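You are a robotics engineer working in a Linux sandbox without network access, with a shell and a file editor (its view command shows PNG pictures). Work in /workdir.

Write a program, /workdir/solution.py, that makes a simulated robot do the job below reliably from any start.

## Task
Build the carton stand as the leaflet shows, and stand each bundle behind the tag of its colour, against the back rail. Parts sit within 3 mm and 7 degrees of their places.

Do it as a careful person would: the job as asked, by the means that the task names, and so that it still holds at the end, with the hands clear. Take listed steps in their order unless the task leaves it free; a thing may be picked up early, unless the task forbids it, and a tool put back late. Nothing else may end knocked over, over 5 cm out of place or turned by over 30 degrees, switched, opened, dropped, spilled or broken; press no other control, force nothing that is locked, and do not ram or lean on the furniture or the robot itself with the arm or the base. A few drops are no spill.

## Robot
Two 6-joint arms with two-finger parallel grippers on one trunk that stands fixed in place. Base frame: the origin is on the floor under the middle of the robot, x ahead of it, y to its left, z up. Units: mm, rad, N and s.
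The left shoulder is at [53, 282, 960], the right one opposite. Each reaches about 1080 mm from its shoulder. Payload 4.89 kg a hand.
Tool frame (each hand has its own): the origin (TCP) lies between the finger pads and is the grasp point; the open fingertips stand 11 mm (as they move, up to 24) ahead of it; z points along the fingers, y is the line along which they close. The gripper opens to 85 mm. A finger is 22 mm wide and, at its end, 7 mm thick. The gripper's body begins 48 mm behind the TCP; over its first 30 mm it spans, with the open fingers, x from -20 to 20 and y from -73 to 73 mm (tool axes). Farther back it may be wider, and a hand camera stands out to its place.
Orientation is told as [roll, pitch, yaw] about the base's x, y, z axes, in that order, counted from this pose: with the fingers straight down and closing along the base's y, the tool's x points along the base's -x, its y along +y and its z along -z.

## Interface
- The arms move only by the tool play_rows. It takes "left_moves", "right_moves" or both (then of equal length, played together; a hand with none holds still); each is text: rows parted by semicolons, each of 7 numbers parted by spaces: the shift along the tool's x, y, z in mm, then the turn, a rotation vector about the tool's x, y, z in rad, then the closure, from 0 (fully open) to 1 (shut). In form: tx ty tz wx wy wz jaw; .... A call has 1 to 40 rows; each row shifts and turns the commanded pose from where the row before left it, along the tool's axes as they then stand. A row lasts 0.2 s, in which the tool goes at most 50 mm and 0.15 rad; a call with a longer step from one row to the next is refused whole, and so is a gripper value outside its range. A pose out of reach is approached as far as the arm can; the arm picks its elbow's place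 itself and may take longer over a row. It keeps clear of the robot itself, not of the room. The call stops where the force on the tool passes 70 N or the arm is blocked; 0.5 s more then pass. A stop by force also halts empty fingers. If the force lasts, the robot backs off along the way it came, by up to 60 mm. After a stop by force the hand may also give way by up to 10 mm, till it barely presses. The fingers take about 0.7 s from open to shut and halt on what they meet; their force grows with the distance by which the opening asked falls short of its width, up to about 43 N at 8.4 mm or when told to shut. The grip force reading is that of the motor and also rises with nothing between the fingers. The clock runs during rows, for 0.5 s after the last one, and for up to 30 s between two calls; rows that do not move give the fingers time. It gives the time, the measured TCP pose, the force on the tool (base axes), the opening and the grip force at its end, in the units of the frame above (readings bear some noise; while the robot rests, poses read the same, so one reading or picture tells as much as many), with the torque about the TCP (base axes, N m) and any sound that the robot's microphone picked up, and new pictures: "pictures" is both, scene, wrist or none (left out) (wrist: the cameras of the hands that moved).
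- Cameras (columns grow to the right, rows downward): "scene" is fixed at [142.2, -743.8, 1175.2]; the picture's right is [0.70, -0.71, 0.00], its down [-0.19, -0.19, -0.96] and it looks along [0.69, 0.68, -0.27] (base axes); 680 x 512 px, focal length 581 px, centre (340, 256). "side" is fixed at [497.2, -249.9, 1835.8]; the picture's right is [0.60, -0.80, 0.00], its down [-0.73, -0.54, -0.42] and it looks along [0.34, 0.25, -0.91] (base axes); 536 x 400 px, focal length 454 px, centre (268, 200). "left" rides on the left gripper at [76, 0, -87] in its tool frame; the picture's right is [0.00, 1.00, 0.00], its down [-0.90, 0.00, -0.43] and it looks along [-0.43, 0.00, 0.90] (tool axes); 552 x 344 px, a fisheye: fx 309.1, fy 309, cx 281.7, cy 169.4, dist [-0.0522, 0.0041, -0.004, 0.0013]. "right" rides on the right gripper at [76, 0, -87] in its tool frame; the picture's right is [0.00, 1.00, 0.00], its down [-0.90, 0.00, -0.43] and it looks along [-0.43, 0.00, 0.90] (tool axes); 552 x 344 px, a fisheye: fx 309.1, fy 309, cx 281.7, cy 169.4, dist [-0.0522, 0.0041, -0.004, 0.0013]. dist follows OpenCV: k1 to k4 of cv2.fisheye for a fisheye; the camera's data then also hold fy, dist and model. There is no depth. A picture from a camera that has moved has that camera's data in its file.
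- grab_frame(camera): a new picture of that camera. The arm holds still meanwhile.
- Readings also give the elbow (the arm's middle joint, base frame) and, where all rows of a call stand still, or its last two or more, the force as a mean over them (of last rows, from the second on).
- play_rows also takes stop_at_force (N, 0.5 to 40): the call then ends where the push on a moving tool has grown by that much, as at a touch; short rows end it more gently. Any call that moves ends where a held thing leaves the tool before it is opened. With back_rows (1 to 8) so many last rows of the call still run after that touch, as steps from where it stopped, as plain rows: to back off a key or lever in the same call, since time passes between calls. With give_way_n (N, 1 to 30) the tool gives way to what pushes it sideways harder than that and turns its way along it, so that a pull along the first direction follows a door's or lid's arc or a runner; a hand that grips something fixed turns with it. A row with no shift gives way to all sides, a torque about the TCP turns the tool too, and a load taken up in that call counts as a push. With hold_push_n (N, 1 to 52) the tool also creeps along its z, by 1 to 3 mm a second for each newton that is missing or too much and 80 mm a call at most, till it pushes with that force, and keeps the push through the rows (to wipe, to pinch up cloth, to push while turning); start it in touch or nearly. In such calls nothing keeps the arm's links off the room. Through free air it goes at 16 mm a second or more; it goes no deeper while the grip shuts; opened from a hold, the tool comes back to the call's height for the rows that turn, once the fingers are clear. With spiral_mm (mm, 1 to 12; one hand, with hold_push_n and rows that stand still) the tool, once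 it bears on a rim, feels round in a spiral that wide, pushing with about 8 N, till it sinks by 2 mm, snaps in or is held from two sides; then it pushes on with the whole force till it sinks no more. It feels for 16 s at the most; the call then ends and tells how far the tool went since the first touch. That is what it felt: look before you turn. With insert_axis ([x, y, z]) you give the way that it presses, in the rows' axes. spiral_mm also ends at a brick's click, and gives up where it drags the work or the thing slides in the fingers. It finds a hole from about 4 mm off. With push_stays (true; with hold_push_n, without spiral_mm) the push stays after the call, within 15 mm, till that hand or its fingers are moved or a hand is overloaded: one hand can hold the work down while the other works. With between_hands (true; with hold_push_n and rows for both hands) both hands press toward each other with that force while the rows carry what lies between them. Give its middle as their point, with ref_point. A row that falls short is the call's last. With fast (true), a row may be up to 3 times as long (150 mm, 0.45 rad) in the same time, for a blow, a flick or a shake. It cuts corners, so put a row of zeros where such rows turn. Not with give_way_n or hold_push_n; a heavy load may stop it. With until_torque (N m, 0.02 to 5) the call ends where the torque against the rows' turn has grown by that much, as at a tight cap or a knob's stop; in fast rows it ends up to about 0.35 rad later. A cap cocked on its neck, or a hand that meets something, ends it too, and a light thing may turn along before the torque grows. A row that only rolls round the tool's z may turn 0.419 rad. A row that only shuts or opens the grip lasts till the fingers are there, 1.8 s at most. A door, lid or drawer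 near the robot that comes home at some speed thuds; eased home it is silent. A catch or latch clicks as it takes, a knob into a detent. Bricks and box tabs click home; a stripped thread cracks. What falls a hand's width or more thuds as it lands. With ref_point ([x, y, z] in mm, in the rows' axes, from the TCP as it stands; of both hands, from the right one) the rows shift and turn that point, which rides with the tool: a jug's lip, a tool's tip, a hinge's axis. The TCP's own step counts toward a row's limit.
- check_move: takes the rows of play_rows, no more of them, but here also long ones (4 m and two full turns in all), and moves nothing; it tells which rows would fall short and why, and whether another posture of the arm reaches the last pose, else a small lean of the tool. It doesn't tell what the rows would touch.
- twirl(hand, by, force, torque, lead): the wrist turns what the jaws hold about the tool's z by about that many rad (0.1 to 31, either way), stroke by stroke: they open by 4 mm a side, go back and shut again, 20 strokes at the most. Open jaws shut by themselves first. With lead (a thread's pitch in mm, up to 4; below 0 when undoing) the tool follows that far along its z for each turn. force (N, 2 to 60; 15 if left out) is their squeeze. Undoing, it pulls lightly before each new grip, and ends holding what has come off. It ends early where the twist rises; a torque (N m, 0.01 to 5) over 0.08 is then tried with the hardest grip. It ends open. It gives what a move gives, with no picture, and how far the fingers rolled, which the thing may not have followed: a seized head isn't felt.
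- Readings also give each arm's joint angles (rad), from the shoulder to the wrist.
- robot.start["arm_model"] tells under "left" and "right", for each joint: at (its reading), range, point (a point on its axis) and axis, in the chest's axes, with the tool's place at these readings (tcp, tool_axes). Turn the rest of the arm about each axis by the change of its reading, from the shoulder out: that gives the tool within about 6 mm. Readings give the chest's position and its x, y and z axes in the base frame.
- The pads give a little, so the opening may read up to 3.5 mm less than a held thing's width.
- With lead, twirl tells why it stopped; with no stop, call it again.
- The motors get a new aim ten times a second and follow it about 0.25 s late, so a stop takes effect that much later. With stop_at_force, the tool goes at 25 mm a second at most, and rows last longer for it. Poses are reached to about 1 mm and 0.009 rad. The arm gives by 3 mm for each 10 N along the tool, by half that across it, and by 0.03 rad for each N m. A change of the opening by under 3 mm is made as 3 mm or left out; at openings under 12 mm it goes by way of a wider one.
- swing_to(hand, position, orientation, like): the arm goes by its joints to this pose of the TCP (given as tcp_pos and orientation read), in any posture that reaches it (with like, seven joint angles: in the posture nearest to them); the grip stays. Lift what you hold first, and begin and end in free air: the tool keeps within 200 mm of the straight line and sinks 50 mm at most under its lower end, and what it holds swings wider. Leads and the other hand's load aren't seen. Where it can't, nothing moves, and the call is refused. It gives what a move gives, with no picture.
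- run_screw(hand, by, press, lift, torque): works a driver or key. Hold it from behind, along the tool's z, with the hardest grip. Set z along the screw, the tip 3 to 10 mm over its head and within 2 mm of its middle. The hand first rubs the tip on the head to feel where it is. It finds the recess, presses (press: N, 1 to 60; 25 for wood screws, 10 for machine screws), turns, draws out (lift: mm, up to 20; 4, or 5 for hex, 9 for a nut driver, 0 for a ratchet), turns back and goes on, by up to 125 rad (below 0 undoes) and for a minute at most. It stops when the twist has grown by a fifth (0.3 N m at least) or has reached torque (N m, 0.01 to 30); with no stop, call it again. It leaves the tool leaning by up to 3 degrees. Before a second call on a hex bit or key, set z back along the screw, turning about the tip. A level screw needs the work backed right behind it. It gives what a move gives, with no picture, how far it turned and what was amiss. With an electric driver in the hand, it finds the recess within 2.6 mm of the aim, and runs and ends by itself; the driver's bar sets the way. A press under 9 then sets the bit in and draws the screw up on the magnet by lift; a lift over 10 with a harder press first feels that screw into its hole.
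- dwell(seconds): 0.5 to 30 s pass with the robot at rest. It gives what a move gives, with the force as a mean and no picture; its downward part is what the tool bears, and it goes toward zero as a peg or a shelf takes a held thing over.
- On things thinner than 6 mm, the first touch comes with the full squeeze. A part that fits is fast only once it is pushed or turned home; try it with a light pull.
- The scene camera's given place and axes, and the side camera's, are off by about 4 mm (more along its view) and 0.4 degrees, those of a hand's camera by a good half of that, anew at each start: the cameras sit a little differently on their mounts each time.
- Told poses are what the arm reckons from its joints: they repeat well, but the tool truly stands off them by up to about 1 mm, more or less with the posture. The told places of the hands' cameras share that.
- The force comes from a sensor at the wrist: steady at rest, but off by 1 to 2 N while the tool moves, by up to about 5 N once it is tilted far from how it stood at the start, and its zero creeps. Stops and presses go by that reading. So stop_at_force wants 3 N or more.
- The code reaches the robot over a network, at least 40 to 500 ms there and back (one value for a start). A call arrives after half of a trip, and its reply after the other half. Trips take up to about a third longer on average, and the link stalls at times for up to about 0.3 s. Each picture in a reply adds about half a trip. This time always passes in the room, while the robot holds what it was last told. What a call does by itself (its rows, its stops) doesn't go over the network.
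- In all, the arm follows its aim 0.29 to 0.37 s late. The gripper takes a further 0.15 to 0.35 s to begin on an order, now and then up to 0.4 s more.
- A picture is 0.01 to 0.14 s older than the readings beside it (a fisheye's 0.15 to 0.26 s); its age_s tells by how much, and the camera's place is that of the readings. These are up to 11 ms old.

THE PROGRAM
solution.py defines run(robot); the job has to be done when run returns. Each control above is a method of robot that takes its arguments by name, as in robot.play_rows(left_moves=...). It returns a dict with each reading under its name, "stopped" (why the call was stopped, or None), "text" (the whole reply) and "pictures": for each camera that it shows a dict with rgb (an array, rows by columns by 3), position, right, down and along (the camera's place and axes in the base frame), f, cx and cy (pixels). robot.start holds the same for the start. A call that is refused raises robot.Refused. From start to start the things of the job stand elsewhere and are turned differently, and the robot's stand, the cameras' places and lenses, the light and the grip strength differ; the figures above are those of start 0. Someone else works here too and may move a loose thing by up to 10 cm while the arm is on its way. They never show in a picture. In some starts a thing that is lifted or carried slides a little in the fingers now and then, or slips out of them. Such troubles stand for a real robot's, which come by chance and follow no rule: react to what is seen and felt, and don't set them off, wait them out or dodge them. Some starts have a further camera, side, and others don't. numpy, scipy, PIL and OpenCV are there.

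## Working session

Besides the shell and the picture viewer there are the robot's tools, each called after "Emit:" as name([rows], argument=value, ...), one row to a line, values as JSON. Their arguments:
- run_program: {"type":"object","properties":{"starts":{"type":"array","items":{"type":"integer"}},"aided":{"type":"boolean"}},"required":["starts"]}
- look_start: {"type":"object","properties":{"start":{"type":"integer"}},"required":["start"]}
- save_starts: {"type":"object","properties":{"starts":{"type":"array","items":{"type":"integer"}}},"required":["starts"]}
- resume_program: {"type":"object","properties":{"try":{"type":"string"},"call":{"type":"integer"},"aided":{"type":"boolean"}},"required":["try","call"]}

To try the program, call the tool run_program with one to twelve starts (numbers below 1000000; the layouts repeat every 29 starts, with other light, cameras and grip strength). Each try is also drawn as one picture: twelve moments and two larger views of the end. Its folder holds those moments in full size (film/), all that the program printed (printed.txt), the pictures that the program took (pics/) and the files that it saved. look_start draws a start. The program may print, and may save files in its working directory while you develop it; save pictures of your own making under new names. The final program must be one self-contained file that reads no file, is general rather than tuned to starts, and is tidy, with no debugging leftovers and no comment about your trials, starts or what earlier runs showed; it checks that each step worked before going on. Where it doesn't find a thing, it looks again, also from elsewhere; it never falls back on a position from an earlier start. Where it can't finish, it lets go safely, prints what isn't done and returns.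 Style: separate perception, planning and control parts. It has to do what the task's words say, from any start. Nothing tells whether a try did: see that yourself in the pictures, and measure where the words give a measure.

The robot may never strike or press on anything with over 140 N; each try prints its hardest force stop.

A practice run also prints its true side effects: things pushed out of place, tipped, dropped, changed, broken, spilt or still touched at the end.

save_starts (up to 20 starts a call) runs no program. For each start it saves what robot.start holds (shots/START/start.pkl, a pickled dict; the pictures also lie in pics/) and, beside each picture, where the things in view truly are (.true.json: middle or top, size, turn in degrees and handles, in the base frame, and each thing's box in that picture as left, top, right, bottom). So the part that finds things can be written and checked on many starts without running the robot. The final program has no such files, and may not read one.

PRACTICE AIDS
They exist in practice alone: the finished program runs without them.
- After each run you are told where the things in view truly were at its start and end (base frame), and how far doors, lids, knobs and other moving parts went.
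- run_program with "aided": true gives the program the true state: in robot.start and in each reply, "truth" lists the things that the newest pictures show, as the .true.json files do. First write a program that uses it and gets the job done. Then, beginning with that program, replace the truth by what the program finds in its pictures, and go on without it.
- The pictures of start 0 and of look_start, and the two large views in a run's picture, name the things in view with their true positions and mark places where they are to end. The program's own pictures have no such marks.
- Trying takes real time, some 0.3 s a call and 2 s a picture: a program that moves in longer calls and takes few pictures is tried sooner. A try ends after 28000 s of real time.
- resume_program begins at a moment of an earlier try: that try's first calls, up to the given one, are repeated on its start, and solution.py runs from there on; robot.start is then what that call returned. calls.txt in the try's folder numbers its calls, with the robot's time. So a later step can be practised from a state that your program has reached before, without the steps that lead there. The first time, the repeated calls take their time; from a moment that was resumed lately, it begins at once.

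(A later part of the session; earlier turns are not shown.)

Emit:
run_program(starts=[50,51,52,53,54,55,56,57,58,59,60,61])

```text
start 50: the program ran to its end; ended at 674 s after 290 calls; force stops 0; side effects: none; picture: runs/021_start50/film.png
truly, at the start (base frame, mm): stand base middle [801.0, -80.0, 778.0], turned -89.0 degrees; wire hoop middle [816.0, 280.0, 805.0], turned -89.0 degrees; wire hoop middle [816.0, 235.0, 805.0], turned -89.0 degrees; wire hoop middle [817.0, 190.0, 805.0], turned -89.0 degrees; wire hoop middle [818.0, 145.0, 805.0], turned -89.0 degrees; wire hoop middle [818.0, 100.0, 805.0], turned -89.0 degrees; back rail middle [633.0, -6.0, 772.0], turned 88.0 degrees; green size tag middle [688.0, 155.0, 787.0], turned -89.0 degrees; green-banded bundle middle [795.0, -321.0, 808.0], turned -89.0 degrees; blue size tag middle [686.0, 283.0, 787.0], turned -89.0 degrees; blue-banded bundle middle [797.0, -453.0, 813.0], turned -89.0 degrees; orange size tag middle [689.0, 91.0, 787.0], turned -89.0 degrees; orange-banded bundle middle [794.0, -255.0, 819.0], turned -89.0 degrees; red size tag middle [687.0, 219.0, 787.0], turned -89.0 degrees; red-banded bundle middle [796.0, -387.0, 826.0], turned -89.0 degrees; tag holder middle [687.0, 187.0, 767.0], turned -89.0 degrees
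truly, at the end (base frame, mm): stand base middle [801.0, -80.0, 778.0], turned -89.0 degrees; wire hoop middle [825.0, 24.0, 803.0], turned -89.0 degrees; wire hoop middle [826.0, -28.0, 803.0], turned -89.0 degrees; wire hoop middle [827.0, -80.0, 803.0], turned -89.0 degrees; wire hoop middle [827.0, -131.0, 803.0], turned -89.0 degrees; wire hoop middle [828.0, -184.0, 803.0], turned -89.0 degrees; back rail middle [914.0, -78.0, 794.0], turned 91.0 degrees; green size tag middle [694.0, -3.0, 785.0], turned -89.0 degrees; green-banded bundle middle [841.0, -1.0, 830.0], turned -89.0 degrees; blue size tag middle [695.0, -56.0, 785.0], turned -89.0 degrees; blue-banded bundle middle [832.0, -54.0, 835.0], turned -89.0 degrees; orange size tag middle [696.0, -108.0, 785.0], turned -89.0 degrees; orange-banded bundle middle [822.0, -106.0, 841.0], turned -89.0 degrees; red size tag middle [697.0, -160.0, 785.0], turned -89.0 degrees; red-banded bundle middle [813.0, -158.0, 848.0], turned -89.0 degrees; tag holder middle [687.0, 187.0, 767.0], turned -89.0 degrees
The stand is built, and each bundle stands behind its tag against the back rail.
[290] END cpu 42 clock 674

start 51: the program ran to its end; ended at 838 s after 322 calls; force stops 0; side effects: none; picture: runs/021_start51/film.png
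truly, at the start (base frame, mm): stand base middle [901.0, -136.0, 778.0], turned -89.0 degrees; wire hoop middle [913.0, 224.0, 805.0], turned -89.0 degrees; wire hoop middle [914.0, 179.0, 805.0], turned -89.0 degrees; wire hoop middle [915.0, 134.0, 805.0], turned -89.0 degrees; wire hoop middle [916.0, 89.0, 805.0], turned -89.0 degrees; wire hoop middle [917.0, 44.0, 805.0], turned -89.0 degrees; back rail middle [736.0, -140.0, 772.0], turned -89.0 degrees; green size tag middle [786.0, 99.0, 787.0], turned -89.0 degrees; green-banded bundle middle [896.0, -377.0, 808.0], turned -89.0 degrees; blue size tag middle [783.0, 227.0, 787.0], turned -89.0 degrees; blue-banded bundle middle [899.0, -509.0, 813.0], turned -89.0 degrees; orange size tag middle [787.0, 35.0, 787.0], turned -89.0 degrees; orange-banded bundle middle [894.0, -311.0, 819.0], turned -89.0 degrees; red size tag middle [785.0, 163.0, 787.0], turned -89.0 degrees; red-banded bundle middle [897.0, -443.0, 826.0], turned -89.0 degrees; tag holder middle [785.0, 131.0, 767.0], turned -89.0 degrees
truly, at the end (base frame, mm): stand base middle [901.0, -136.0, 778.0], turned -89.0 degrees; wire hoop middle [923.0, -30.0, 803.0], turned -89.0 degrees; wire hoop middle [925.0, -82.0, 803.0], turned -89.0 degrees; wire hoop middle [926.0, -136.0, 803.0], turned -89.0 degrees; wire hoop middle [927.0, -186.0, 803.0], turned -89.0 degrees; wire hoop middle [928.0, -239.0, 803.0], turned -89.0 degrees; back rail middle [1013.0, -134.0, 794.0], turned -89.0 degrees; green size tag middle [794.0, -61.0, 785.0], turned -89.0 degrees; green-banded bundle middle [940.0, -57.0, 830.0], turned -89.0 degrees; blue size tag middle [794.0, -112.0, 785.0], turned -89.0 degrees; blue-banded bundle middle [931.0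, -108.0, 835.0], turned -89.0 degrees; orange size tag middle [795.0, -164.0, 785.0], turned -89.0 degrees; orange-banded bundle middle [921.0, -161.0, 841.0], turned -89.0 degrees; red size tag middle [797.0, -216.0, 785.0], turned -89.0 degrees; red-banded bundle middle [912.0, -213.0, 848.0], turned -89.0 degrees
[132]    LOST in play right 23 from [ 737.4 -209.   811.3] at [ 744.1 -208.9  921.3] gap 0.0 stopped in row 7 (right hand): the held thing left the tool; the comma
Looking again: the back rail slipped out of the right hand.
[153] FOUND back rail [ 737. -154.  772.] up [0. 0. 1.]
[195] REPLAN blue tag
The stand is built, and each bundle stands behind its tag against the back rail.
[322] END cpu 50 clock 838

start 52: the program ran to its end; ended at 778 s after 336 calls; force stops 0; side effects: none; picture: runs/021_start52/film.png
truly, at the start (base frame, mm): stand base middle [885.0, -20.0, 778.0], turned -90.0 degrees; wire hoop middle [905.0, 340.0, 805.0], turned -90.0 degrees; wire hoop middle [905.0, 295.0, 805.0], turned -90.0 degrees; wire hoop middle [905.0, 250.0, 805.0], turned -90.0 degrees; wire hoop middle [905.0, 205.0, 805.0], turned -90.0 degrees; wire hoop middle [905.0, 160.0, 805.0], turned -90.0 degrees; back rail middle [720.0, -20.0, 772.0], turned -90.0 degrees; green size tag middle [775.0, 217.0, 787.0], turned -90.0 degrees; green-banded bundle middle [875.0, -261.0, 808.0], turned -90.0 degrees; blue size tag middle [775.0, 345.0, 787.0], turned -90.0 degrees; blue-banded bundle middle [871.0, -410.0, 813.0], turned 118.0 degrees; orange size tag middle [775.0, 153.0, 787.0], turned -90.0 degrees; orange-banded bundle middle [875.0, -195.0, 819.0], turned -90.0 degrees; red size tag middle [775.0, 281.0, 787.0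], turned -90.0 degrees; red-banded bundle middle [875.0, -327.0, 826.0], turned -90.0 degrees; tag holder middle [775.0, 249.0, 767.0], turned -90.0 degrees
truly, at the end (base frame, mm): stand base middle [885.0, -20.0, 778.0], turned -90.0 degrees; wire hoop middle [910.0, 32.0, 803.0], turned -90.0 degrees; wire hoop middle [910.0, -20.0, 803.0], turned -90.0 degrees; wire hoop middle [910.0, -71.0, 803.0], turned -90.0 degrees; wire hoop middle [910.0, -124.0, 803.0], turned -90.0 degrees; wire hoop middle [910.0, 84.0, 803.0], turned 90.0 degrees; back rail middle [998.0, -20.0, 794.0], turned -90.0 degrees; green size tag middle [780.0, 58.0, 785.0], turned -90.0 degrees; green-banded bundle middle [926.0, 58.0, 830.0], turned -90.0 degrees; blue size tag middle [780.0, 5.0, 785.0], turned -90.0 degrees; blue-banded bundle middle [916.0, 5.0, 835.0], turned 90.0 degrees; orange size tag middle [779.0, -47.0, 785.0], turned -90.0 degrees; orange-banded bundle middle [906.0, -46.0, 841.0], turned -90.0 degrees; red size tag middle [780.0, -98.0, 785.0], turned -90.0 degrees; red-banded bundle middle [896.0, -99.0, 848.0], turned -90.0 degrees
truly, parts that move: flat sock carton first long base flap turns from 90 (shut) to 0 (open) degrees: 0 at the start, 0 to 0 on the way, 0 at the end
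[ 42]    LOST in play left 21 from [898.4 158.4 897.3] at [898.8 -64.  916.6] gap 0.0 stopped in row 13 (left hand): the held thing left the tool; the comma
Looking again: the hoop 5 slipped out of the left hand.
[ 64] FOUND hoop 5 [899. -17. 784.] up [0. 1. 0.]
[ 64] PICK hoop 5        right cost 30.6 site [45.  0. 56.] w 6 skim tilt 40 roll  100 str 797 room 1.7 open 24 at [943. -40. 809.] cpu 0.7
[ 70] PUT  hoop 5        right cost  6.1 site [45.  0. 56.] w 6 skim tilt 50 roll  -73 str 748 room 8.4 open 24 lean 0 cpu 0.0
[ 77] LOWER FAILED hoop 5
[131] REPLAN hoop 3
[171] LOWER FAILED back rail
[174] REPLAN back rail
[177] REPLAN back rail
The stand is built, and each bundle stands behind its tag against the back rail.
[336] END cpu 53 clock 778

start 53: the program ran to its end; ended at 679 s after 315 calls; force stops 0; side effects: none; picture: runs/021_start53/film.png
truly, at the start (base frame, mm): stand base middle [857.0, 28.0, 778.0], turned -88.0 degrees; wire hoop middle [863.0, 388.0, 805.0], turned -88.0 degrees; wire hoop middle [865.0, 344.0, 805.0], turned -88.0 degrees; wire hoop middle [867.0, 299.0, 805.0], turned -88.0 degrees; wire hoop middle [868.0, 254.0, 805.0], turned -88.0 degrees; wire hoop middle [870.0, 209.0, 805.0], turned -88.0 degrees; back rail middle [692.0, 22.0, 772.0], turned -88.0 degrees; green size tag middle [738.0, 261.0, 787.0], turned -88.0 degrees; green-banded bundle middle [856.0, -213.0, 808.0], turned -88.0 degrees; blue size tag middle [733.0, 388.0, 787.0], turned -88.0 degrees; blue-banded bundle middle [861.0, -345.0, 813.0], turned -88.0 degrees; orange size tag middle [740.0, 197.0, 787.0], turned -88.0 degrees; orange-banded bundle middle [854.0, -147.0, 819.0], turned -88.0 degrees; red size tag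 middle [735.0, 325.0, 787.0], turned -88.0 degrees; red-banded bundle middle [859.0, -279.0, 826.0], turned -88.0 degrees; tag holder middle [737.0, 293.0, 767.0], turned -88.0 degrees
truly, at the end (base frame, mm): stand base middle [857.0, 28.0, 778.0], turned -88.0 degrees; wire hoop middle [878.0, 133.0, 803.0], turned -88.0 degrees; wire hoop middle [880.0, 83.0, 803.0], turned -88.0 degrees; wire hoop middle [882.0, 29.0, 803.0], turned -88.0 degrees; wire hoop middle [884.0, -23.0, 803.0], turned -88.0 degrees; wire hoop middle [886.0, -77.0, 803.0], turned -88.0 degrees; back rail middle [970.0, 32.0, 794.0], turned -88.0 degrees; green size tag middle [748.0, 101.0, 785.0], turned -88.0 degrees; green-banded bundle middle [895.0, 107.0, 830.0], turned -88.0 degrees; blue size tag middle [750.0, 49.0, 785.0], turned -87.0 degrees; blue-banded bundle middle [886.0, 55.0, 835.0], turned -88.0 degrees; orange size tag middle [752.0, -3.0, 785.0], turned -88.0 degrees; orange-banded bundle middle [879.0, 2.0, 841.0], turned -88.0 degrees; red size tag middle [754.0, -55.0, 785.0], turned -88.0 degrees; red-banded bundle middle [871.0, -49.0, 848.0], turned -88.0 degrees; tag holder middle [737.0, 293.0, 767.0], turned -88.0 degrees
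[284] FOUND red bundle [858. -51. 849.] up [-0. -0.  1.]
The stand is built, and each bundle stands behind its tag against the back rail.
[315] END cpu 42 clock 679

start 54: the program ran to its end; ended at 1000 s after 387 calls; force stops 0; side effects: none; picture: runs/021_start54/film.png
truly, at the start (base frame, mm): stand base middle [785.0, -70.0, 778.0], turned -90.0 degrees; wire hoop middle [805.0, 290.0, 805.0], turned -90.0 degrees; wire hoop middle [805.0, 245.0, 805.0], turned -90.0 degrees; wire hoop middle [805.0, 200.0, 805.0], turned -90.0 degrees; wire hoop middle [805.0, 155.0, 805.0], turned -90.0 degrees; wire hoop middle [805.0, 110.0, 805.0], turned -90.0 degrees; back rail middle [620.0, -70.0, 772.0], turned -90.0 degrees; green size tag middle [675.0, 167.0, 787.0], turned -90.0 degrees; green-banded bundle middle [775.0, -311.0, 808.0], turned -90.0 degrees; blue size tag middle [675.0, 295.0, 787.0], turned -90.0 degrees; blue-banded bundle middle [775.0, -443.0, 813.0], turned -90.0 degrees; orange size tag middle [675.0, 103.0, 787.0], turned -90.0 degrees; orange-banded bundle middle [775.0, -245.0, 819.0], turned -90.0 degrees; red size tag middle [675.0, 231.0, 787.0], turned -90.0 degrees; red-banded bundle middle [775.0, -377.0, 826.0], turned -90.0 degrees; tag holder middle [675.0, 199.0, 767.0], turned -90.0 degrees
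truly, at the end (base frame, mm): stand base middle [785.0, -70.0, 778.0], turned -90.0 degrees; wire hoop middle [810.0, 34.0, 803.0], turned -90.0 degrees; wire hoop middle [810.0, -18.0, 803.0], turned -90.0 degrees; wire hoop middle [811.0, -72.0, 803.0], turned -90.0 degrees; wire hoop middle [811.0, -124.0, 803.0], turned -90.0 degrees; wire hoop middle [811.0, -174.0, 803.0], turned -90.0 degrees; back rail middle [898.0, -70.0, 794.0], turned -90.0 degrees; green size tag middle [680.0, 8.0, 785.0], turned -90.0 degrees; green-banded bundle middle [826.0, 6.0, 830.0], turned -90.0 degrees; blue size tag middle [679.0, -45.0, 785.0], turned -90.0 degrees; blue-banded bundle middle [801.0, -257.0, 786.0], turned 96.0 degrees; orange size tag middle [679.0, -96.0, 785.0], turned -90.0 degrees; orange-banded bundle middle [806.0, -97.0, 841.0], turned -90.0 degrees; red size tag middle [679.0, -149.0, 785.0], turned -90.0 degrees; red-banded bundle middle [796.0, -149.0, 848.0], turned -90.0 degrees; tag holder middle [675.0, 199.0, 767.0], turned -90.0 degrees
[ 41]    LOST in play right 10 from [801.9 110.8 857.3] at [801.8 110.5 883. ] gap 0.0 stopped in row 6 (right hand): the held thing left the tool; the comma
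Looking again: the hoop 5 slipped out of the right hand.
[ 63] FOUND hoop 5 [805. 110. 804.] up [ 0.   -0.03  1.  ]
[293]    LOST in play right 30 from [ 775.4 -442.   887.8] at [ 808.1 -122.  1058. ] gap 27.5 stopped in row 21 (right hand): the held thing left the tool; the comm
Looking again: the blue bundle slipped out of the right hand.
[313] FOUND blue bundle [ 800. -255.  787.] up [0.   0.98 0.21]
[313] NONE cpu 0.5
Looking again: no hand gets the blue bundle to its place.
[325] FOUND blue bundle [ 800. -255.  787.] up [0.   0.98 0.21]
[325] NONE cpu 0.5
Looking again: no hand gets the blue bundle to its place.
[337] FOUND blue bundle [ 800. -255.  787.] up [0.   0.98 0.21]
[337] NONE cpu 0.6
Looking again: no hand gets the blue bundle to its place.
[349] FOUND blue bundle [ 800. -255.  787.] up [0.   0.98 0.21]
[349] NONE cpu 0.6
Looking again: no hand gets the blue bundle to its place.
[361] FOUND blue bundle [ 800. -255.  787.] up [0.   0.98 0.21]
[361] NONE cpu 0.5
Looking again: no hand gets the blue bundle to its place.
[373] FOUND blue bundle [ 800. -255.  787.] up [0.   0.98 0.21]
[373] NONE cpu 0.6
Looking again: no hand gets the blue bundle to its place.
[385] FOUND blue bundle [ 800. -255.  787.] up [0.   0.98 0.21]
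[385] NONE cpu 0.6
Looking again: no hand gets the blue bundle to its place.
Not done: blue bundle.
[387] END cpu 81 clock 1000

start 55: the program ran to its end; ended at 696 s after 326 calls; force stops 0; side effects: none; picture: runs/021_start55/film.png
truly, at the start (base frame, mm): stand base middle [855.0, -38.0, 778.0], turned -88.0 degrees; wire hoop middle [861.0, 323.0, 805.0], turned -88.0 degrees; wire hoop middle [863.0, 278.0, 805.0], turned -88.0 degrees; wire hoop middle [864.0, 233.0, 805.0], turned -88.0 degrees; wire hoop middle [866.0, 188.0, 805.0], turned -88.0 degrees; wire hoop middle [868.0, 143.0, 805.0], turned -88.0 degrees; back rail middle [690.0, -44.0, 772.0], turned -88.0 degrees; green size tag middle [736.0, 195.0, 787.0], turned -88.0 degrees; green-banded bundle middle [854.0, -279.0, 808.0], turned -88.0 degrees; blue size tag middle [731.0, 323.0, 787.0], turned -88.0 degrees; blue-banded bundle middle [859.0, -411.0, 813.0], turned -88.0 degrees; orange size tag middle [738.0, 131.0, 787.0], turned -88.0 degrees; orange-banded bundle middle [851.0, -213.0, 819.0], turned -88.0 degrees; red size tag middle [733.0, 259.0, 787.0], turned -88.0 degrees; red-banded bundle middle [856.0, -345.0, 826.0], turned -88.0 degrees; tag holder middle [735.0, 227.0, 767.0], turned -88.0 degrees
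truly, at the end (base frame, mm): stand base middle [855.0, -38.0, 778.0], turned -88.0 degrees; wire hoop middle [876.0, 68.0, 803.0], turned -88.0 degrees; wire hoop middle [878.0, 13.0, 803.0], turned -88.0 degrees; wire hoop middle [879.0, -37.0, 803.0], turned -88.0 degrees; wire hoop middle [881.0, -88.0, 803.0], turned -88.0 degrees; wire hoop middle [884.0, -139.0, 803.0], turned -88.0 degrees; back rail middle [967.0, -34.0, 794.0], turned -88.0 degrees; green size tag middle [746.0, 36.0, 785.0], turned -89.0 degrees; green-banded bundle middle [893.0, 42.0, 830.0], turned -88.0 degrees; blue size tag middle [748.0, -16.0, 785.0], turned 92.0 degrees; blue-banded bundle middle [885.0, -12.0, 835.0], turned -88.0 degrees; orange size tag middle [750.0, -68.0, 785.0], turned -88.0 degrees; orange-banded bundle middle [876.0, -63.0, 841.0], turned -88.0 degrees; red size tag middle [752.0, -120.0, 785.0], turned -88.0 degrees; red-banded bundle middle [869.0, -115.0, 848.0], turned -88.0 degrees; tag holder middle [734.0, 227.0, 767.0], turned -88.0 degrees
[147] REPLAN green tag
[164]    LOST in play left 23 from [731.4 322.6 846.6] at [743.1  80.  896.3] gap 0.0 stopped in row 14 (left hand): the held thing left the tool; the comma
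Looking again: the blue tag slipped out of the left hand.
[186] FOUND blue tag [738. 209. 793.] up [-0. -1.  0.]
[285] LOWER FAILED green bundle
The stand is built, and each bundle stands behind its tag against the back rail.
[326] END cpu 46 clock 696

start 56: the program ran to its end; ended at 747 s after 297 calls; force stops 0; side effects: none; picture: runs/021_start56/film.png
truly, at the start (base frame, mm): stand base middle [885.0, -20.0, 778.0], turned -90.0 degrees; wire hoop middle [905.0, 340.0, 805.0], turned -90.0 degrees; wire hoop middle [905.0, 295.0, 805.0], turned -90.0 degrees; wire hoop middle [905.0, 250.0, 805.0], turned -90.0 degrees; wire hoop middle [905.0, 205.0, 805.0], turned -90.0 degrees; wire hoop middle [905.0, 160.0, 805.0], turned -90.0 degrees; back rail middle [720.0, -20.0, 772.0], turned -90.0 degrees; green size tag middle [775.0, 217.0, 787.0], turned -90.0 degrees; green-banded bundle middle [875.0, -261.0, 808.0], turned -90.0 degrees; blue size tag middle [775.0, 345.0, 787.0], turned -90.0 degrees; blue-banded bundle middle [875.0, -393.0, 813.0], turned -90.0 degrees; orange size tag middle [775.0, 153.0, 787.0], turned -90.0 degrees; orange-banded bundle middle [875.0, -195.0, 819.0], turned -90.0 degrees; red size tag middle [775.0, 281.0, 787.0], turned -90.0 degrees; red-banded bundle middle [875.0, -327.0, 826.0], turned -90.0 degrees; tag holder middle [775.0, 249.0, 767.0], turned -90.0 degrees
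truly, at the end (base frame, mm): stand base middle [885.0, -20.0, 778.0], turned -90.0 degrees; wire hoop middle [910.0, 85.0, 803.0], turned -90.0 degrees; wire hoop middle [910.0, 32.0, 803.0], turned -90.0 degrees; wire hoop middle [910.0, -20.0, 803.0], turned -90.0 degrees; wire hoop middle [910.0, -72.0, 803.0], turned -90.0 degrees; wire hoop middle [909.0, -123.0, 803.0], turned -90.0 degrees; back rail middle [998.0, -20.0, 794.0], turned -90.0 degrees; green size tag middle [779.0, 58.0, 785.0], turned -90.0 degrees; green-banded bundle middle [926.0, 58.0, 830.0], turned -90.0 degrees; blue size tag middle [780.0, 6.0, 785.0], turned -90.0 degrees; blue-banded bundle middle [916.0, 5.0, 835.0], turned -90.0 degrees; orange size tag middle [779.0, -46.0, 785.0], turned -90.0 degrees; orange-banded bundle middle [906.0, -46.0, 841.0], turned -90.0 degrees; red size tag middle [780.0, -98.0, 785.0], turned -90.0 degrees; red-banded bundle middle [896.0, -98.0, 848.0], turned -90.0 degrees
The stand is built, and each bundle stands behind its tag against the back rail.
[297] END cpu 43 clock 747

start 57: the program ran to its end; ended at 677 s after 307 calls; force stops 0; side effects: none; picture: runs/021_start57/film.png
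truly, at the start (base frame, mm): stand base middle [889.0, -69.0, 778.0], turned -90.0 degrees; wire hoop middle [906.0, 291.0, 805.0], turned -90.0 degrees; wire hoop middle [907.0, 246.0, 805.0], turned -90.0 degrees; wire hoop middle [907.0, 201.0, 805.0], turned -90.0 degrees; wire hoop middle [907.0, 156.0, 805.0], turned -90.0 degrees; wire hoop middle [908.0, 111.0, 805.0], turned -90.0 degrees; back rail middle [724.0, -71.0, 772.0], turned -90.0 degrees; green size tag middle [777.0, 167.0, 787.0], turned -90.0 degrees; green-banded bundle middle [881.0, -310.0, 808.0], turned -90.0 degrees; blue size tag middle [776.0, 295.0, 787.0], turned -90.0 degrees; blue-banded bundle middle [882.0, -442.0, 813.0], turned -90.0 degrees; orange size tag middle [778.0, 103.0, 787.0], turned -90.0 degrees; orange-banded bundle middle [880.0, -244.0, 819.0], turned -90.0 degrees; red size tag middle [777.0, 231.0, 787.0], turned -90.0 degrees; red-banded bundle middle [881.0, -376.0, 826.0], turned -90.0 degrees; stand board middle [859.0, -70.0, 754.0], turned -90.0 degrees
truly, at the end (base frame, mm): stand base middle [889.0, -69.0, 778.0], turned -90.0 degrees; wire hoop middle [913.0, 35.0, 803.0], turned -90.0 degrees; wire hoop middle [914.0, -17.0, 803.0], turned -89.0 degrees; wire hoop middle [914.0, -69.0, 803.0], turned -90.0 degrees; wire hoop middle [915.0, -120.0, 803.0], turned -90.0 degrees; wire hoop middle [915.0, -175.0, 803.0], turned -90.0 degrees; back rail middle [1002.0, -69.0, 794.0], turned -90.0 degrees; green size tag middle [783.0, 7.0, 785.0], turned -90.0 degrees; green-banded bundle middle [930.0, 9.0, 830.0], turned -90.0 degrees; blue size tag middle [783.0, -44.0, 785.0], turned -89.0 degrees; blue-banded bundle middle [919.0, -42.0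, 835.0], turned -90.0 degrees; orange size tag middle [783.0, -96.0, 785.0], turned -90.0 degrees; orange-banded bundle middle [910.0, -95.0, 841.0], turned -90.0 degrees; red size tag middle [783.0, -149.0, 785.0], turned -90.0 degrees; red-banded bundle middle [900.0, -147.0, 848.0], turned -90.0 degrees
[264] REPLAN green bundle
The stand is built, and each bundle stands behind its tag against the back rail.
[307] END cpu 48 clock 677

start 58: the program ran to its end; ended at 651 s after 292 calls; force stops 0; side effects: none; picture: runs/021_start58/film.png
truly, at the start (base frame, mm): stand base middle [898.0, -81.0, 778.0], turned -88.0 degrees; wire hoop middle [905.0, 279.0, 805.0], turned -88.0 degrees; wire hoop middle [907.0, 234.0, 805.0], turned -88.0 degrees; wire hoop middle [909.0, 189.0, 805.0], turned -88.0 degrees; wire hoop middle [910.0, 144.0, 805.0], turned -88.0 degrees; wire hoop middle [912.0, 99.0, 805.0], turned -88.0 degrees; back rail middle [733.0, -87.0, 772.0], turned -88.0 degrees; green size tag middle [780.0, 152.0, 787.0], turned -88.0 degrees; green-banded bundle middle [897.0, -323.0, 808.0], turned -88.0 degrees; blue size tag middle [775.0, 280.0, 787.0], turned -88.0 degrees; blue-banded bundle middle [901.0, -455.0, 813.0], turned -88.0 degrees; orange size tag middle [782.0, 88.0, 787.0], turned -88.0 degrees; orange-banded bundle middle [894.0, -257.0, 819.0], turned -88.0 degrees; red size tag middle [778.0, 216.0, 787.0], turned -88.0 degrees; red-banded bundle middle [899.0, -389.0, 826.0], turned -88.0 degrees; tag holder middle [779.0, 184.0, 767.0], turned -88.0 degrees
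truly, at the end (base frame, mm): stand base middle [898.0, -81.0, 778.0], turned -88.0 degrees; wire hoop middle [919.0, 25.0, 803.0], turned -88.0 degrees; wire hoop middle [921.0, -30.0, 803.0], turned -88.0 degrees; wire hoop middle [922.0, -79.0, 803.0], turned -88.0 degrees; wire hoop middle [925.0, -132.0, 803.0], turned -88.0 degrees; wire hoop middle [927.0, -184.0, 803.0], turned -88.0 degrees; back rail middle [1011.0, -78.0, 794.0], turned -88.0 degrees; green size tag middle [790.0, -8.0, 785.0], turned -88.0 degrees; green-banded bundle middle [935.0, -3.0, 830.0], turned -88.0 degrees; blue size tag middle [791.0, -59.0, 785.0], turned -88.0 degrees; blue-banded bundle middle [928.0, -55.0, 835.0], turned -88.0 degrees; orange size tag middle [793.0, -111.0, 785.0], turned -88.0 degrees; orange-banded bundle middle [920.0, -107.0, 841.0], turned -88.0 degrees; red size tag middle [795.0, -163.0, 785.0], turned -88.0 degrees; red-banded bundle middle [911.0, -159.0, 848.0], turned -88.0 degrees
The stand is built, and each bundle stands behind its tag against the back rail.
[292] END cpu 39 clock 651

start 59: the program ran to its end; ended at 749 s after 330 calls; force stops 0; side effects: none; picture: runs/021_start59/film.png
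truly, at the start (base frame, mm): stand base middle [835.0, -120.0, 778.0], turned -90.0 degrees; wire hoop middle [855.0, 240.0, 805.0], turned -90.0 degrees; wire hoop middle [855.0, 195.0, 805.0], turned -90.0 degrees; wire hoop middle [855.0, 150.0, 805.0], turned -90.0 degrees; wire hoop middle [855.0, 105.0, 805.0], turned -90.0 degrees; wire hoop middle [855.0, 60.0, 805.0], turned -90.0 degrees; back rail middle [670.0, -56.0, 772.0], turned -91.0 degrees; green size tag middle [725.0, 117.0, 787.0], turned -90.0 degrees; green-banded bundle middle [825.0, -361.0, 808.0], turned -90.0 degrees; blue size tag middle [725.0, 245.0, 787.0], turned -90.0 degrees; blue-banded bundle middle [825.0, -493.0, 813.0], turned -90.0 degrees; orange size tag middle [725.0, 53.0, 787.0], turned -90.0 degrees; orange-banded bundle middle [825.0, -295.0, 819.0], turned -90.0 degrees; red size tag middle [725.0, 181.0, 787.0], turned -90.0 degrees; red-banded bundle middle [825.0, -427.0, 826.0], turned -90.0 degrees; tag holder middle [725.0, 149.0, 767.0], turned -90.0 degrees
truly, at the end (base frame, mm): stand base middle [835.0, -120.0, 778.0], turned -90.0 degrees; wire hoop middle [861.0, -16.0, 803.0], turned -90.0 degrees; wire hoop middle [861.0, -68.0, 803.0], turned -90.0 degrees; wire hoop middle [860.0, -122.0, 803.0], turned -90.0 degrees; wire hoop middle [861.0, -174.0, 803.0], turned -90.0 degrees; wire hoop middle [861.0, -224.0, 803.0], turned -90.0 degrees; back rail middle [948.0, -121.0, 794.0], turned -90.0 degrees; green size tag middle [729.0, -42.0, 785.0], turned -90.0 degrees; green-banded bundle middle [876.0, -42.0, 830.0], turned -90.0 degrees; blue size tag middle [730.0, -95.0, 785.0], turned -90.0 degrees; blue-banded bundle middle [866.0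, -94.0, 835.0], turned -90.0 degrees; orange size tag middle [730.0, -146.0, 785.0], turned -90.0 degrees; orange-banded bundle middle [856.0, -147.0, 841.0], turned -90.0 degrees; red size tag middle [729.0, -199.0, 785.0], turned -90.0 degrees; red-banded bundle middle [846.0, -198.0, 848.0], turned -90.0 degrees
[ 79]    LOST in play left 20 from [850.3 149.8 897.8] at [ 855.1 -118.7  897.3] gap 0.0 stopped in row 20 (left hand): the held thing left the tool; the comma
Looking again: the hoop 1 slipped out of the left hand.
[123]    LOST in play left 10 from [853.7 240.5 859.5] at [854.  240.6 899.6] gap 0.0 stopped in row 10 (left hand): the held thing left the tool; the comma
Looking again: the hoop 5 slipped out of the left hand.
[145] FOUND hoop 5 [855. 240. 806.] up [ 0. -0.  1.]
The stand is built, and each bundle stands behind its tag against the back rail.
[330] END cpu 53 clock 749

start 60: the program ran to its end; ended at 764 s after 326 calls; force stops 0; side effects: none; picture: runs/021_start60/film.png
truly, at the start (base frame, mm): stand base middle [849.0, -88.0, 778.0], turned -90.0 degrees; wire hoop middle [869.0, 272.0, 805.0], turned -90.0 degrees; wire hoop middle [869.0, 227.0, 805.0], turned -90.0 degrees; wire hoop middle [869.0, 182.0, 805.0], turned -90.0 degrees; wire hoop middle [869.0, 137.0, 805.0], turned -90.0 degrees; wire hoop middle [869.0, 92.0, 805.0], turned -90.0 degrees; back rail middle [684.0, -88.0, 772.0], turned -90.0 degrees; green size tag middle [739.0, 149.0, 787.0], turned -90.0 degrees; green-banded bundle middle [824.0, -343.0, 808.0], turned 93.0 degrees; blue size tag middle [739.0, 277.0, 787.0], turned -90.0 degrees; blue-banded bundle middle [838.0, -461.0, 813.0], turned -90.0 degrees; orange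 size tag middle [739.0, 85.0, 787.0], turned -90.0 degrees; orange-banded bundle middle [838.0, -263.0, 819.0], turned -90.0 degrees; red size tag middle [739.0, 213.0, 787.0], turned -90.0 degrees; red-banded bundle middle [838.0, -395.0, 826.0], turned -90.0 degrees; tag holder middle [739.0, 181.0, 767.0], turned -90.0 degrees
truly, at the end (base frame, mm): stand base middle [849.0, -88.0, 778.0], turned -90.0 degrees; wire hoop middle [874.0, 16.0, 803.0], turned -90.0 degrees; wire hoop middle [873.0, -36.0, 803.0], turned -90.0 degrees; wire hoop middle [873.0, -87.0, 803.0], turned -90.0 degrees; wire hoop middle [874.0, -140.0, 803.0], turned -90.0 degrees; wire hoop middle [874.0, -190.0, 803.0], turned -90.0 degrees; back rail middle [961.0, -89.0, 794.0], turned -90.0 degrees; green size tag middle [743.0, -10.0, 785.0], turned -90.0 degrees; green-banded bundle middle [889.0, -9.0, 830.0], turned 90.0 degrees; blue size tag middle [743.0, -61.0, 785.0], turned -90.0 degrees; blue-banded bundle middle [880.0, -62.0, 835.0], turned -90.0 degrees; orange size tag middle [743.0, -114.0, 785.0], turned -90.0 degrees; orange-banded bundle middle [870.0, -114.0, 841.0], turned -90.0 degrees; red size tag middle [742.0, -165.0, 785.0], turned 90.0 degrees; red-banded bundle middle [860.0, -166.0, 848.0], turned -90.0 degrees
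[162]    LOST in play left 23 from [740.  277.8 847.1] at [740.8 232.1 897. ] gap 0.0 stopped in row 7 (left hand): the held thing left the tool; the comman
Looking again: the blue tag slipped out of the left hand.
[184] FOUND blue tag [753. 263. 780.] up [ 1.   -0.02  0.01]
[184] PICK blue tag      left  cost 26.7 site [ 0.  0. 38.] w34 skim tilt 29 roll   74 str 646 room 1.7 open 52 at [753. 245. 805.] cpu 0.6
[191] PUT  blue tag      left  cost  8.7 site [ 0.  0. 38.] w34 skim tilt 60 roll  -19 str 598 room 2.6 open 45 lean 0 cpu 0.0
[232] REPLAN red tag
The stand is built, and each bundle stands behind its tag against the back rail.
[326] END cpu 49 clock 764

start 61: the program ran to its end; ended at 636 s after 289 calls; force stops 0; side effects: none; picture: runs/021_start61/film.png
truly, at the start (base frame, mm): stand base middle [801.0, -32.0, 778.0], turned -89.0 degrees; wire hoop middle [817.0, 328.0, 805.0], turned -89.0 degrees; wire hoop middle [818.0, 283.0, 805.0], turned -89.0 degrees; wire hoop middle [818.0, 238.0, 805.0], turned -89.0 degrees; wire hoop middle [818.0, 193.0, 805.0], turned -89.0 degrees; wire hoop middle [819.0, 148.0, 805.0], turned -89.0 degrees; back rail middle [636.0, -33.0, 772.0], turned -89.0 degrees; green size tag middle [688.0, 204.0, 787.0], turned -89.0 degrees; green-banded bundle middle [793.0, -273.0, 808.0], turned -89.0 degrees; blue size tag middle [687.0, 332.0, 787.0], turned -89.0 degrees; blue-banded bundle middle [794.0, -405.0, 813.0], turned -89.0 degrees; orange size tag middle [689.0, 140.0, 787.0], turned -89.0 degrees; orange-banded bundle middle [792.0, -207.0, 819.0], turned -89.0 degrees; red size tag middle [688.0, 268.0, 787.0], turned -89.0 degrees; red-banded bundle middle [793.0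, -339.0, 826.0], turned -89.0 degrees; tag holder middle [688.0, 236.0, 767.0], turned -89.0 degrees
truly, at the end (base frame, mm): stand base middle [801.0, -32.0, 778.0], turned -89.0 degrees; wire hoop middle [825.0, 72.0, 803.0], turned -89.0 degrees; wire hoop middle [825.0, 21.0, 803.0], turned -89.0 degrees; wire hoop middle [826.0, -31.0, 803.0], turned -89.0 degrees; wire hoop middle [826.0, -84.0, 803.0], turned -90.0 degrees; wire hoop middle [826.0, -136.0, 803.0], turned -89.0 degrees; back rail middle [913.0, -30.0, 794.0], turned -89.0 degrees; green size tag middle [694.0, 46.0, 785.0], turned -89.0 degrees; green-banded bundle middle [841.0, 47.0, 830.0], turned -89.0 degrees; blue size tag middle [694.0, -7.0, 785.0], turned -89.0 degrees; blue-banded bundle middle [832.0, -5.0, 835.0], turned -89.0 degrees; orange size tag middle [695.0, -58.0, 785.0], turned -90.0 degrees; orange-banded bundle middle [821.0, -57.0, 841.0], turned -89.0 degrees; red size tag middle [696.0, -111.0, 785.0], turned -89.0 degrees; red-banded bundle middle [812.0, -109.0, 848.0], turned -89.0 degrees; tag holder middle [688.0, 236.0, 767.0], turned -89.0 degrees
The stand is built, and each bundle stands behind its tag against the back rail.
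[289] END cpu 38 clock 636
```

```bash
cd /workdir; sed -n '/^\[23[0-9]/,/^\[28[0-9]/p' runs/021_start53/log.txt | grep -v "fit " | cut -c1-170 | head -70; sed -n '312,315p' runs/021_start54/calls.txt | cut -c1-200;  grep -n "" runs/018_start21/calls.txt | tail -2 | cut -c1-100; grep -E "FOUND green|NONE" runs/018_start21/log.txt | head -3
```

```text
[230   503s]    play right 20 {'stop_at_force': 5} at [850.4 -49.2 917.1] err [-0.38  0.84 -0.62  0.01 -0.08 -0.06] F [-1.   0.2  0.2] gap 34.0 10.7  
[231   505s]    play right 6 {'stop_at_force': 4} at [855.  -49.6 916.3] err [-0.27  0.27 -1.42 -0.05  0.03 -0.07] F [-0.8  0.2 -0.2] gap 34.0 10.5  
[232   507s]    play right 5 {'stop_at_force': 5} at [855.2 -49.8 915.8] err [-0.07  0.07  1.58 -0.05 -0.09 -0.07] F [-0.8 -0.3  2.4] gap 34.0 11.0 stopped in row 5 (righ
[233   508s]    play right 3  at [855.3 -49.8 915.7] err [ 0.1   0.   -0.1   0.   -0.06 -0.  ] F [-0.1 -0.2  1.4] gap 39.6 0.1  
[234   511s]    play right 8  at [846.8 -50.4 965. ] err [ 0.28 -0.27 -0.04  0.   -0.06 -0.  ] F [-0.6 -0.1  0.8] gap 39.6 0.1  
[236   511s] SEAT red bundle [ 0.14 -0.17  0.31 -0.13  0.07 -0.15] base [856.74  28.33 780.68   0.     0.     2.14] 
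[236   511s] PICK green bundle  right cost  4.4 site [ 0.  0. 87.] w34 tilt 30 roll    3 str 601 room 9.0 open 52 at [ 849. -213.  856.] cpu 0.2
[237   515s]    play right 13  at [ 823.6 -213.6  899.3] err [-0.15 -0.07 -0.19 -0.01  0.21  0.04] F [-0.8 -0.7  2.6] gap 39.6 0.0  
[238   517s]    play right 3  at [ 823.6 -213.6  899.4] err [-0.09 -0.04 -0.01 -0.    0.12  0.02] F [-0.7 -0.7  2.4] gap 52.4 0.1  
[240   520s]    play right 12 {'stop_at_force': 6} at [ 848.6 -212.9  856.6] err [ 0.06 -0.28  0.41 -0.01  0.21 -0.05] F [-0.4  0.1  2.6] gap 52.4 0.0  
[241   523s]    play right 3  at [ 849.  -212.5  856.4] err [ 0.46  0.12  0.21  0.11 -0.31 -0.11] F [-0.6 -0.7  2.5] gap 34.0 11.4  
[242   525s]    play right 5 {'stop_at_force': 15} at [ 848.8 -212.5  875.8] err [ 0.26  0.12 -0.39  0.21 -0.3  -0.05] F [-0.7 -0.7  1.5] gap 34.0 11.1  
[242   525s] PUT  green bundle  right cost  2.6 site [ 0.  0. 87.] w34 tilt 30 roll   23 str 785 room 6.5 open 52 lean 0 cpu 0.0
[243   529s]    play left 16  at [ 439.8  420.5 1039.4] err [-0.2   0.5   0.72 -0.17  0.11 -0.11] F [ 0.5 -0.1 -0.1] gap 23.9 0.1  
[244   535s]    play right 27  at [888.4 107.4 957.9] err [ 0.17 -0.16 -0.29  0.11 -0.31 -0.19] F [-0.3 -0.4  2.5] gap 34.0 10.0  
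[245   540s]    play left 16  at [879.8 247.9 975.2] err [-0.15 -0.37  0.3   0.36  0.01 -0.31] F [0.1 1.8 0.3] gap 23.9 0.0  
[248   545s]    play right 20 {'stop_at_force': 5} at [882.4 107.  880.4] err [-0.48 -0.43  0.33  0.01 -0.04 -0.21] F [-0.4 -0.6  1.8] gap 34.0 10.3  
[249   547s]    play right 6 {'stop_at_force': 4} at [886.8 107.9 879.7] err [-0.58  0.3  -0.37  0.05  0.08 -0.18] F [-1.8 -0.3  1.2] gap 34.0 10.6  
[250   549s]    play right 5 {'stop_at_force': 5} at [886.8 107.7 878.3] err [-0.58  0.1   1.73  0.01 -0.15 -0.21] F [-0.5 -0.4  5.7] gap 34.0 10.6  
[251   551s]    play right 3  at [886.7 107.7 878.3] err [-0.68  0.1   1.73  0.01 -0.15 -0.21] F [-0.6 -0.7  2.2] gap 52.4 0.1  
[252   554s]    play right 8  at [862.3 106.2 919.4] err [-0.09 -0.46 -0.47  0.01 -0.15 -0.21] F [-0.5 -1.   2.3] gap 52.4 0.0  
[254   554s] SEAT green bundle [ 0.3  -0.06  0.17 -0.1  -0.06 -0.24] base [856.43  28.33 780.68  -0.     0.     2.18] 
[254   554s] PICK blue bundle   right cost  9.0 site [  0.   0. 103.] w34 tilt 20 roll   -7 str 619 room 9.0 open 52 at [ 856. -345.  873.] cpu 0.6
[255   560s]    play right 23  at [ 837.7 -345.5  920.2] err [-0.71 -0.33  0.13 -0.01  0.23  0.09] F [-0.5 -0.9  2.1] gap 52.4 0.0  
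[256   562s]    play right 3  at [ 837.7 -345.5  920.3] err [-0.43 -0.2   0.18 -0.01  0.14  0.05] F [-0.6 -1.   2.3] gap 52.4 0.0  
[258   565s]    play right 12 {'stop_at_force': 6} at [ 856.2 -344.5  873.3] err [ 0.46  0.1   0.22 -0.01  0.23  0.1 ] F [-0.7  0.2  2.3] gap 52.4 0.1  
[259   568s]    play right 3  at [ 856.2 -344.5  873.5] err [0.46 0.1  0.42 0.1  0.12 0.14] F [-1.2  0.1  2.5] gap 33.7 10.9  
[260   570s]    play right 6 {'stop_at_force': 15} at [ 855.9 -344.6  893.4] err [0.16 0.   0.32 0.1  0.24 0.14] F [-0.8 -0.5  0.5] gap 33.7 11.0  
[260   570s] PUT  blue bundle   right cost  6.0 site [  0.   0. 103.] w34 tilt 20 roll   20 str 783 room 2.1 open 39 lean 0 cpu 0.0
[261   577s]    play right 31  at [882.1  54.8 975. ] err [ 0.33 -0.52 -0.08  0.11 -0.16 -0.02] F [-0.4 -0.3  1.5] gap 33.7 10.2  
[262   579s]    play left 5  at [872.  195.8 977.9] err [ 0.41  0.15  0.32  0.   -0.16  0.07] F [0.4 1.7 0.1] gap 23.9 0.1  
[265   585s]    play right 20 {'stop_at_force': 5} at [876.6  54.6 896.2] err [-0.66 -0.53 -0.81 -0.19  0.12 -0.12] F [-0.7 -0.9  1.4] gap 33.7 11.2  
[266   587s]    play right 6 {'stop_at_force': 4} at [880.8  55.2 896.5] err [-0.96 -0.1  -0.51 -0.19  0.12 -0.12] F [-0.7 -0.8  1.2] gap 33.7 10.7  
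[267   588s]    play right 5 {'stop_at_force': 5} at [881.1  55.4 895.2] err [-0.66  0.1   1.69 -0.08  0.01 -0.08] F [-0.1 -1.1  4.7] gap 33.7 11.3  
[268   591s]    play right 3  at [881.   55.5 895.2] err [-0.76  0.2   1.69 -0.19  0.   -0.12] F [-0.9 -0.9  2. ] gap 39.6 0.1  
[269   593s]    play right 8  at [863.9  54.5 940.5] err [-0.77 -0.15  0.01 -0.19  0.   -0.12] F [-0.3 -0.8  1.3] gap 39.6 0.1  
[271   593s] SEAT blue bundle [-0.43 -0.01 -0.   -0.1   0.06 -0.18] base [856.75  28.08 780.68   0.    -0.     2.18] 
[272   596s]    play right 5  at [863.6  54.3 968.9] err [-0.3  -0.2   0.22  0.    0.   -0.  ] F [-0.7 -0.8  1.8] gap 39.6 0.1  
[273   598s]    play right 7  at [755.9 -12.  971.9] err [-0.64 -0.08 -0.47 -0.11 -0.13 -0.2 ] F [-0.7 -0.1  1.6] gap 39.2 0.1  
[275   601s]    play right 10  at [ 786.2 -252.3  972.8] err [-0.34 -0.38  0.43 -0.11 -0.01 -0.2 ] F [-0.2 -0.4  1.9] gap 39.2 0.0  
[277   604s]    play right 5  at [ 706.1 -252.2  972.6] err [-0.44 -0.28  0.23 -0.11 -0.13 -0.2 ] F [-0.2 -0.5  1.5] gap 39.6 0.0  
[279   608s]    play left 17  at [757.2  68.6 972.9] err [ 0.66  0.52  0.53 -0.17  0.1   0.24] F [ 0.4 -0.2  0.8] gap 23.9 0.1  
[281   611s]    play left 10  at [786.7 308.6 973.1] err [ 0.16  0.52  0.73  0.   -0.18  0.11] F [ 0.  -0.5  0.7] gap 23.9 0.0  
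312 836.0 s play_rows
313 836.4 s grab_frame
314 845.5 s play_rows
315 846.0 s grab_frame
504:504 1054.4 s play_rows
505:505 1056.9 s play_rows
[400   871s] FOUND green bundle [ 808. -281.  775.] up [-0.  1.  0.]
[418   917s] NONE cpu 0.6
[431   936s] FOUND green bundle [ 808. -281.  775.] up [-0.  1. -0.]
```

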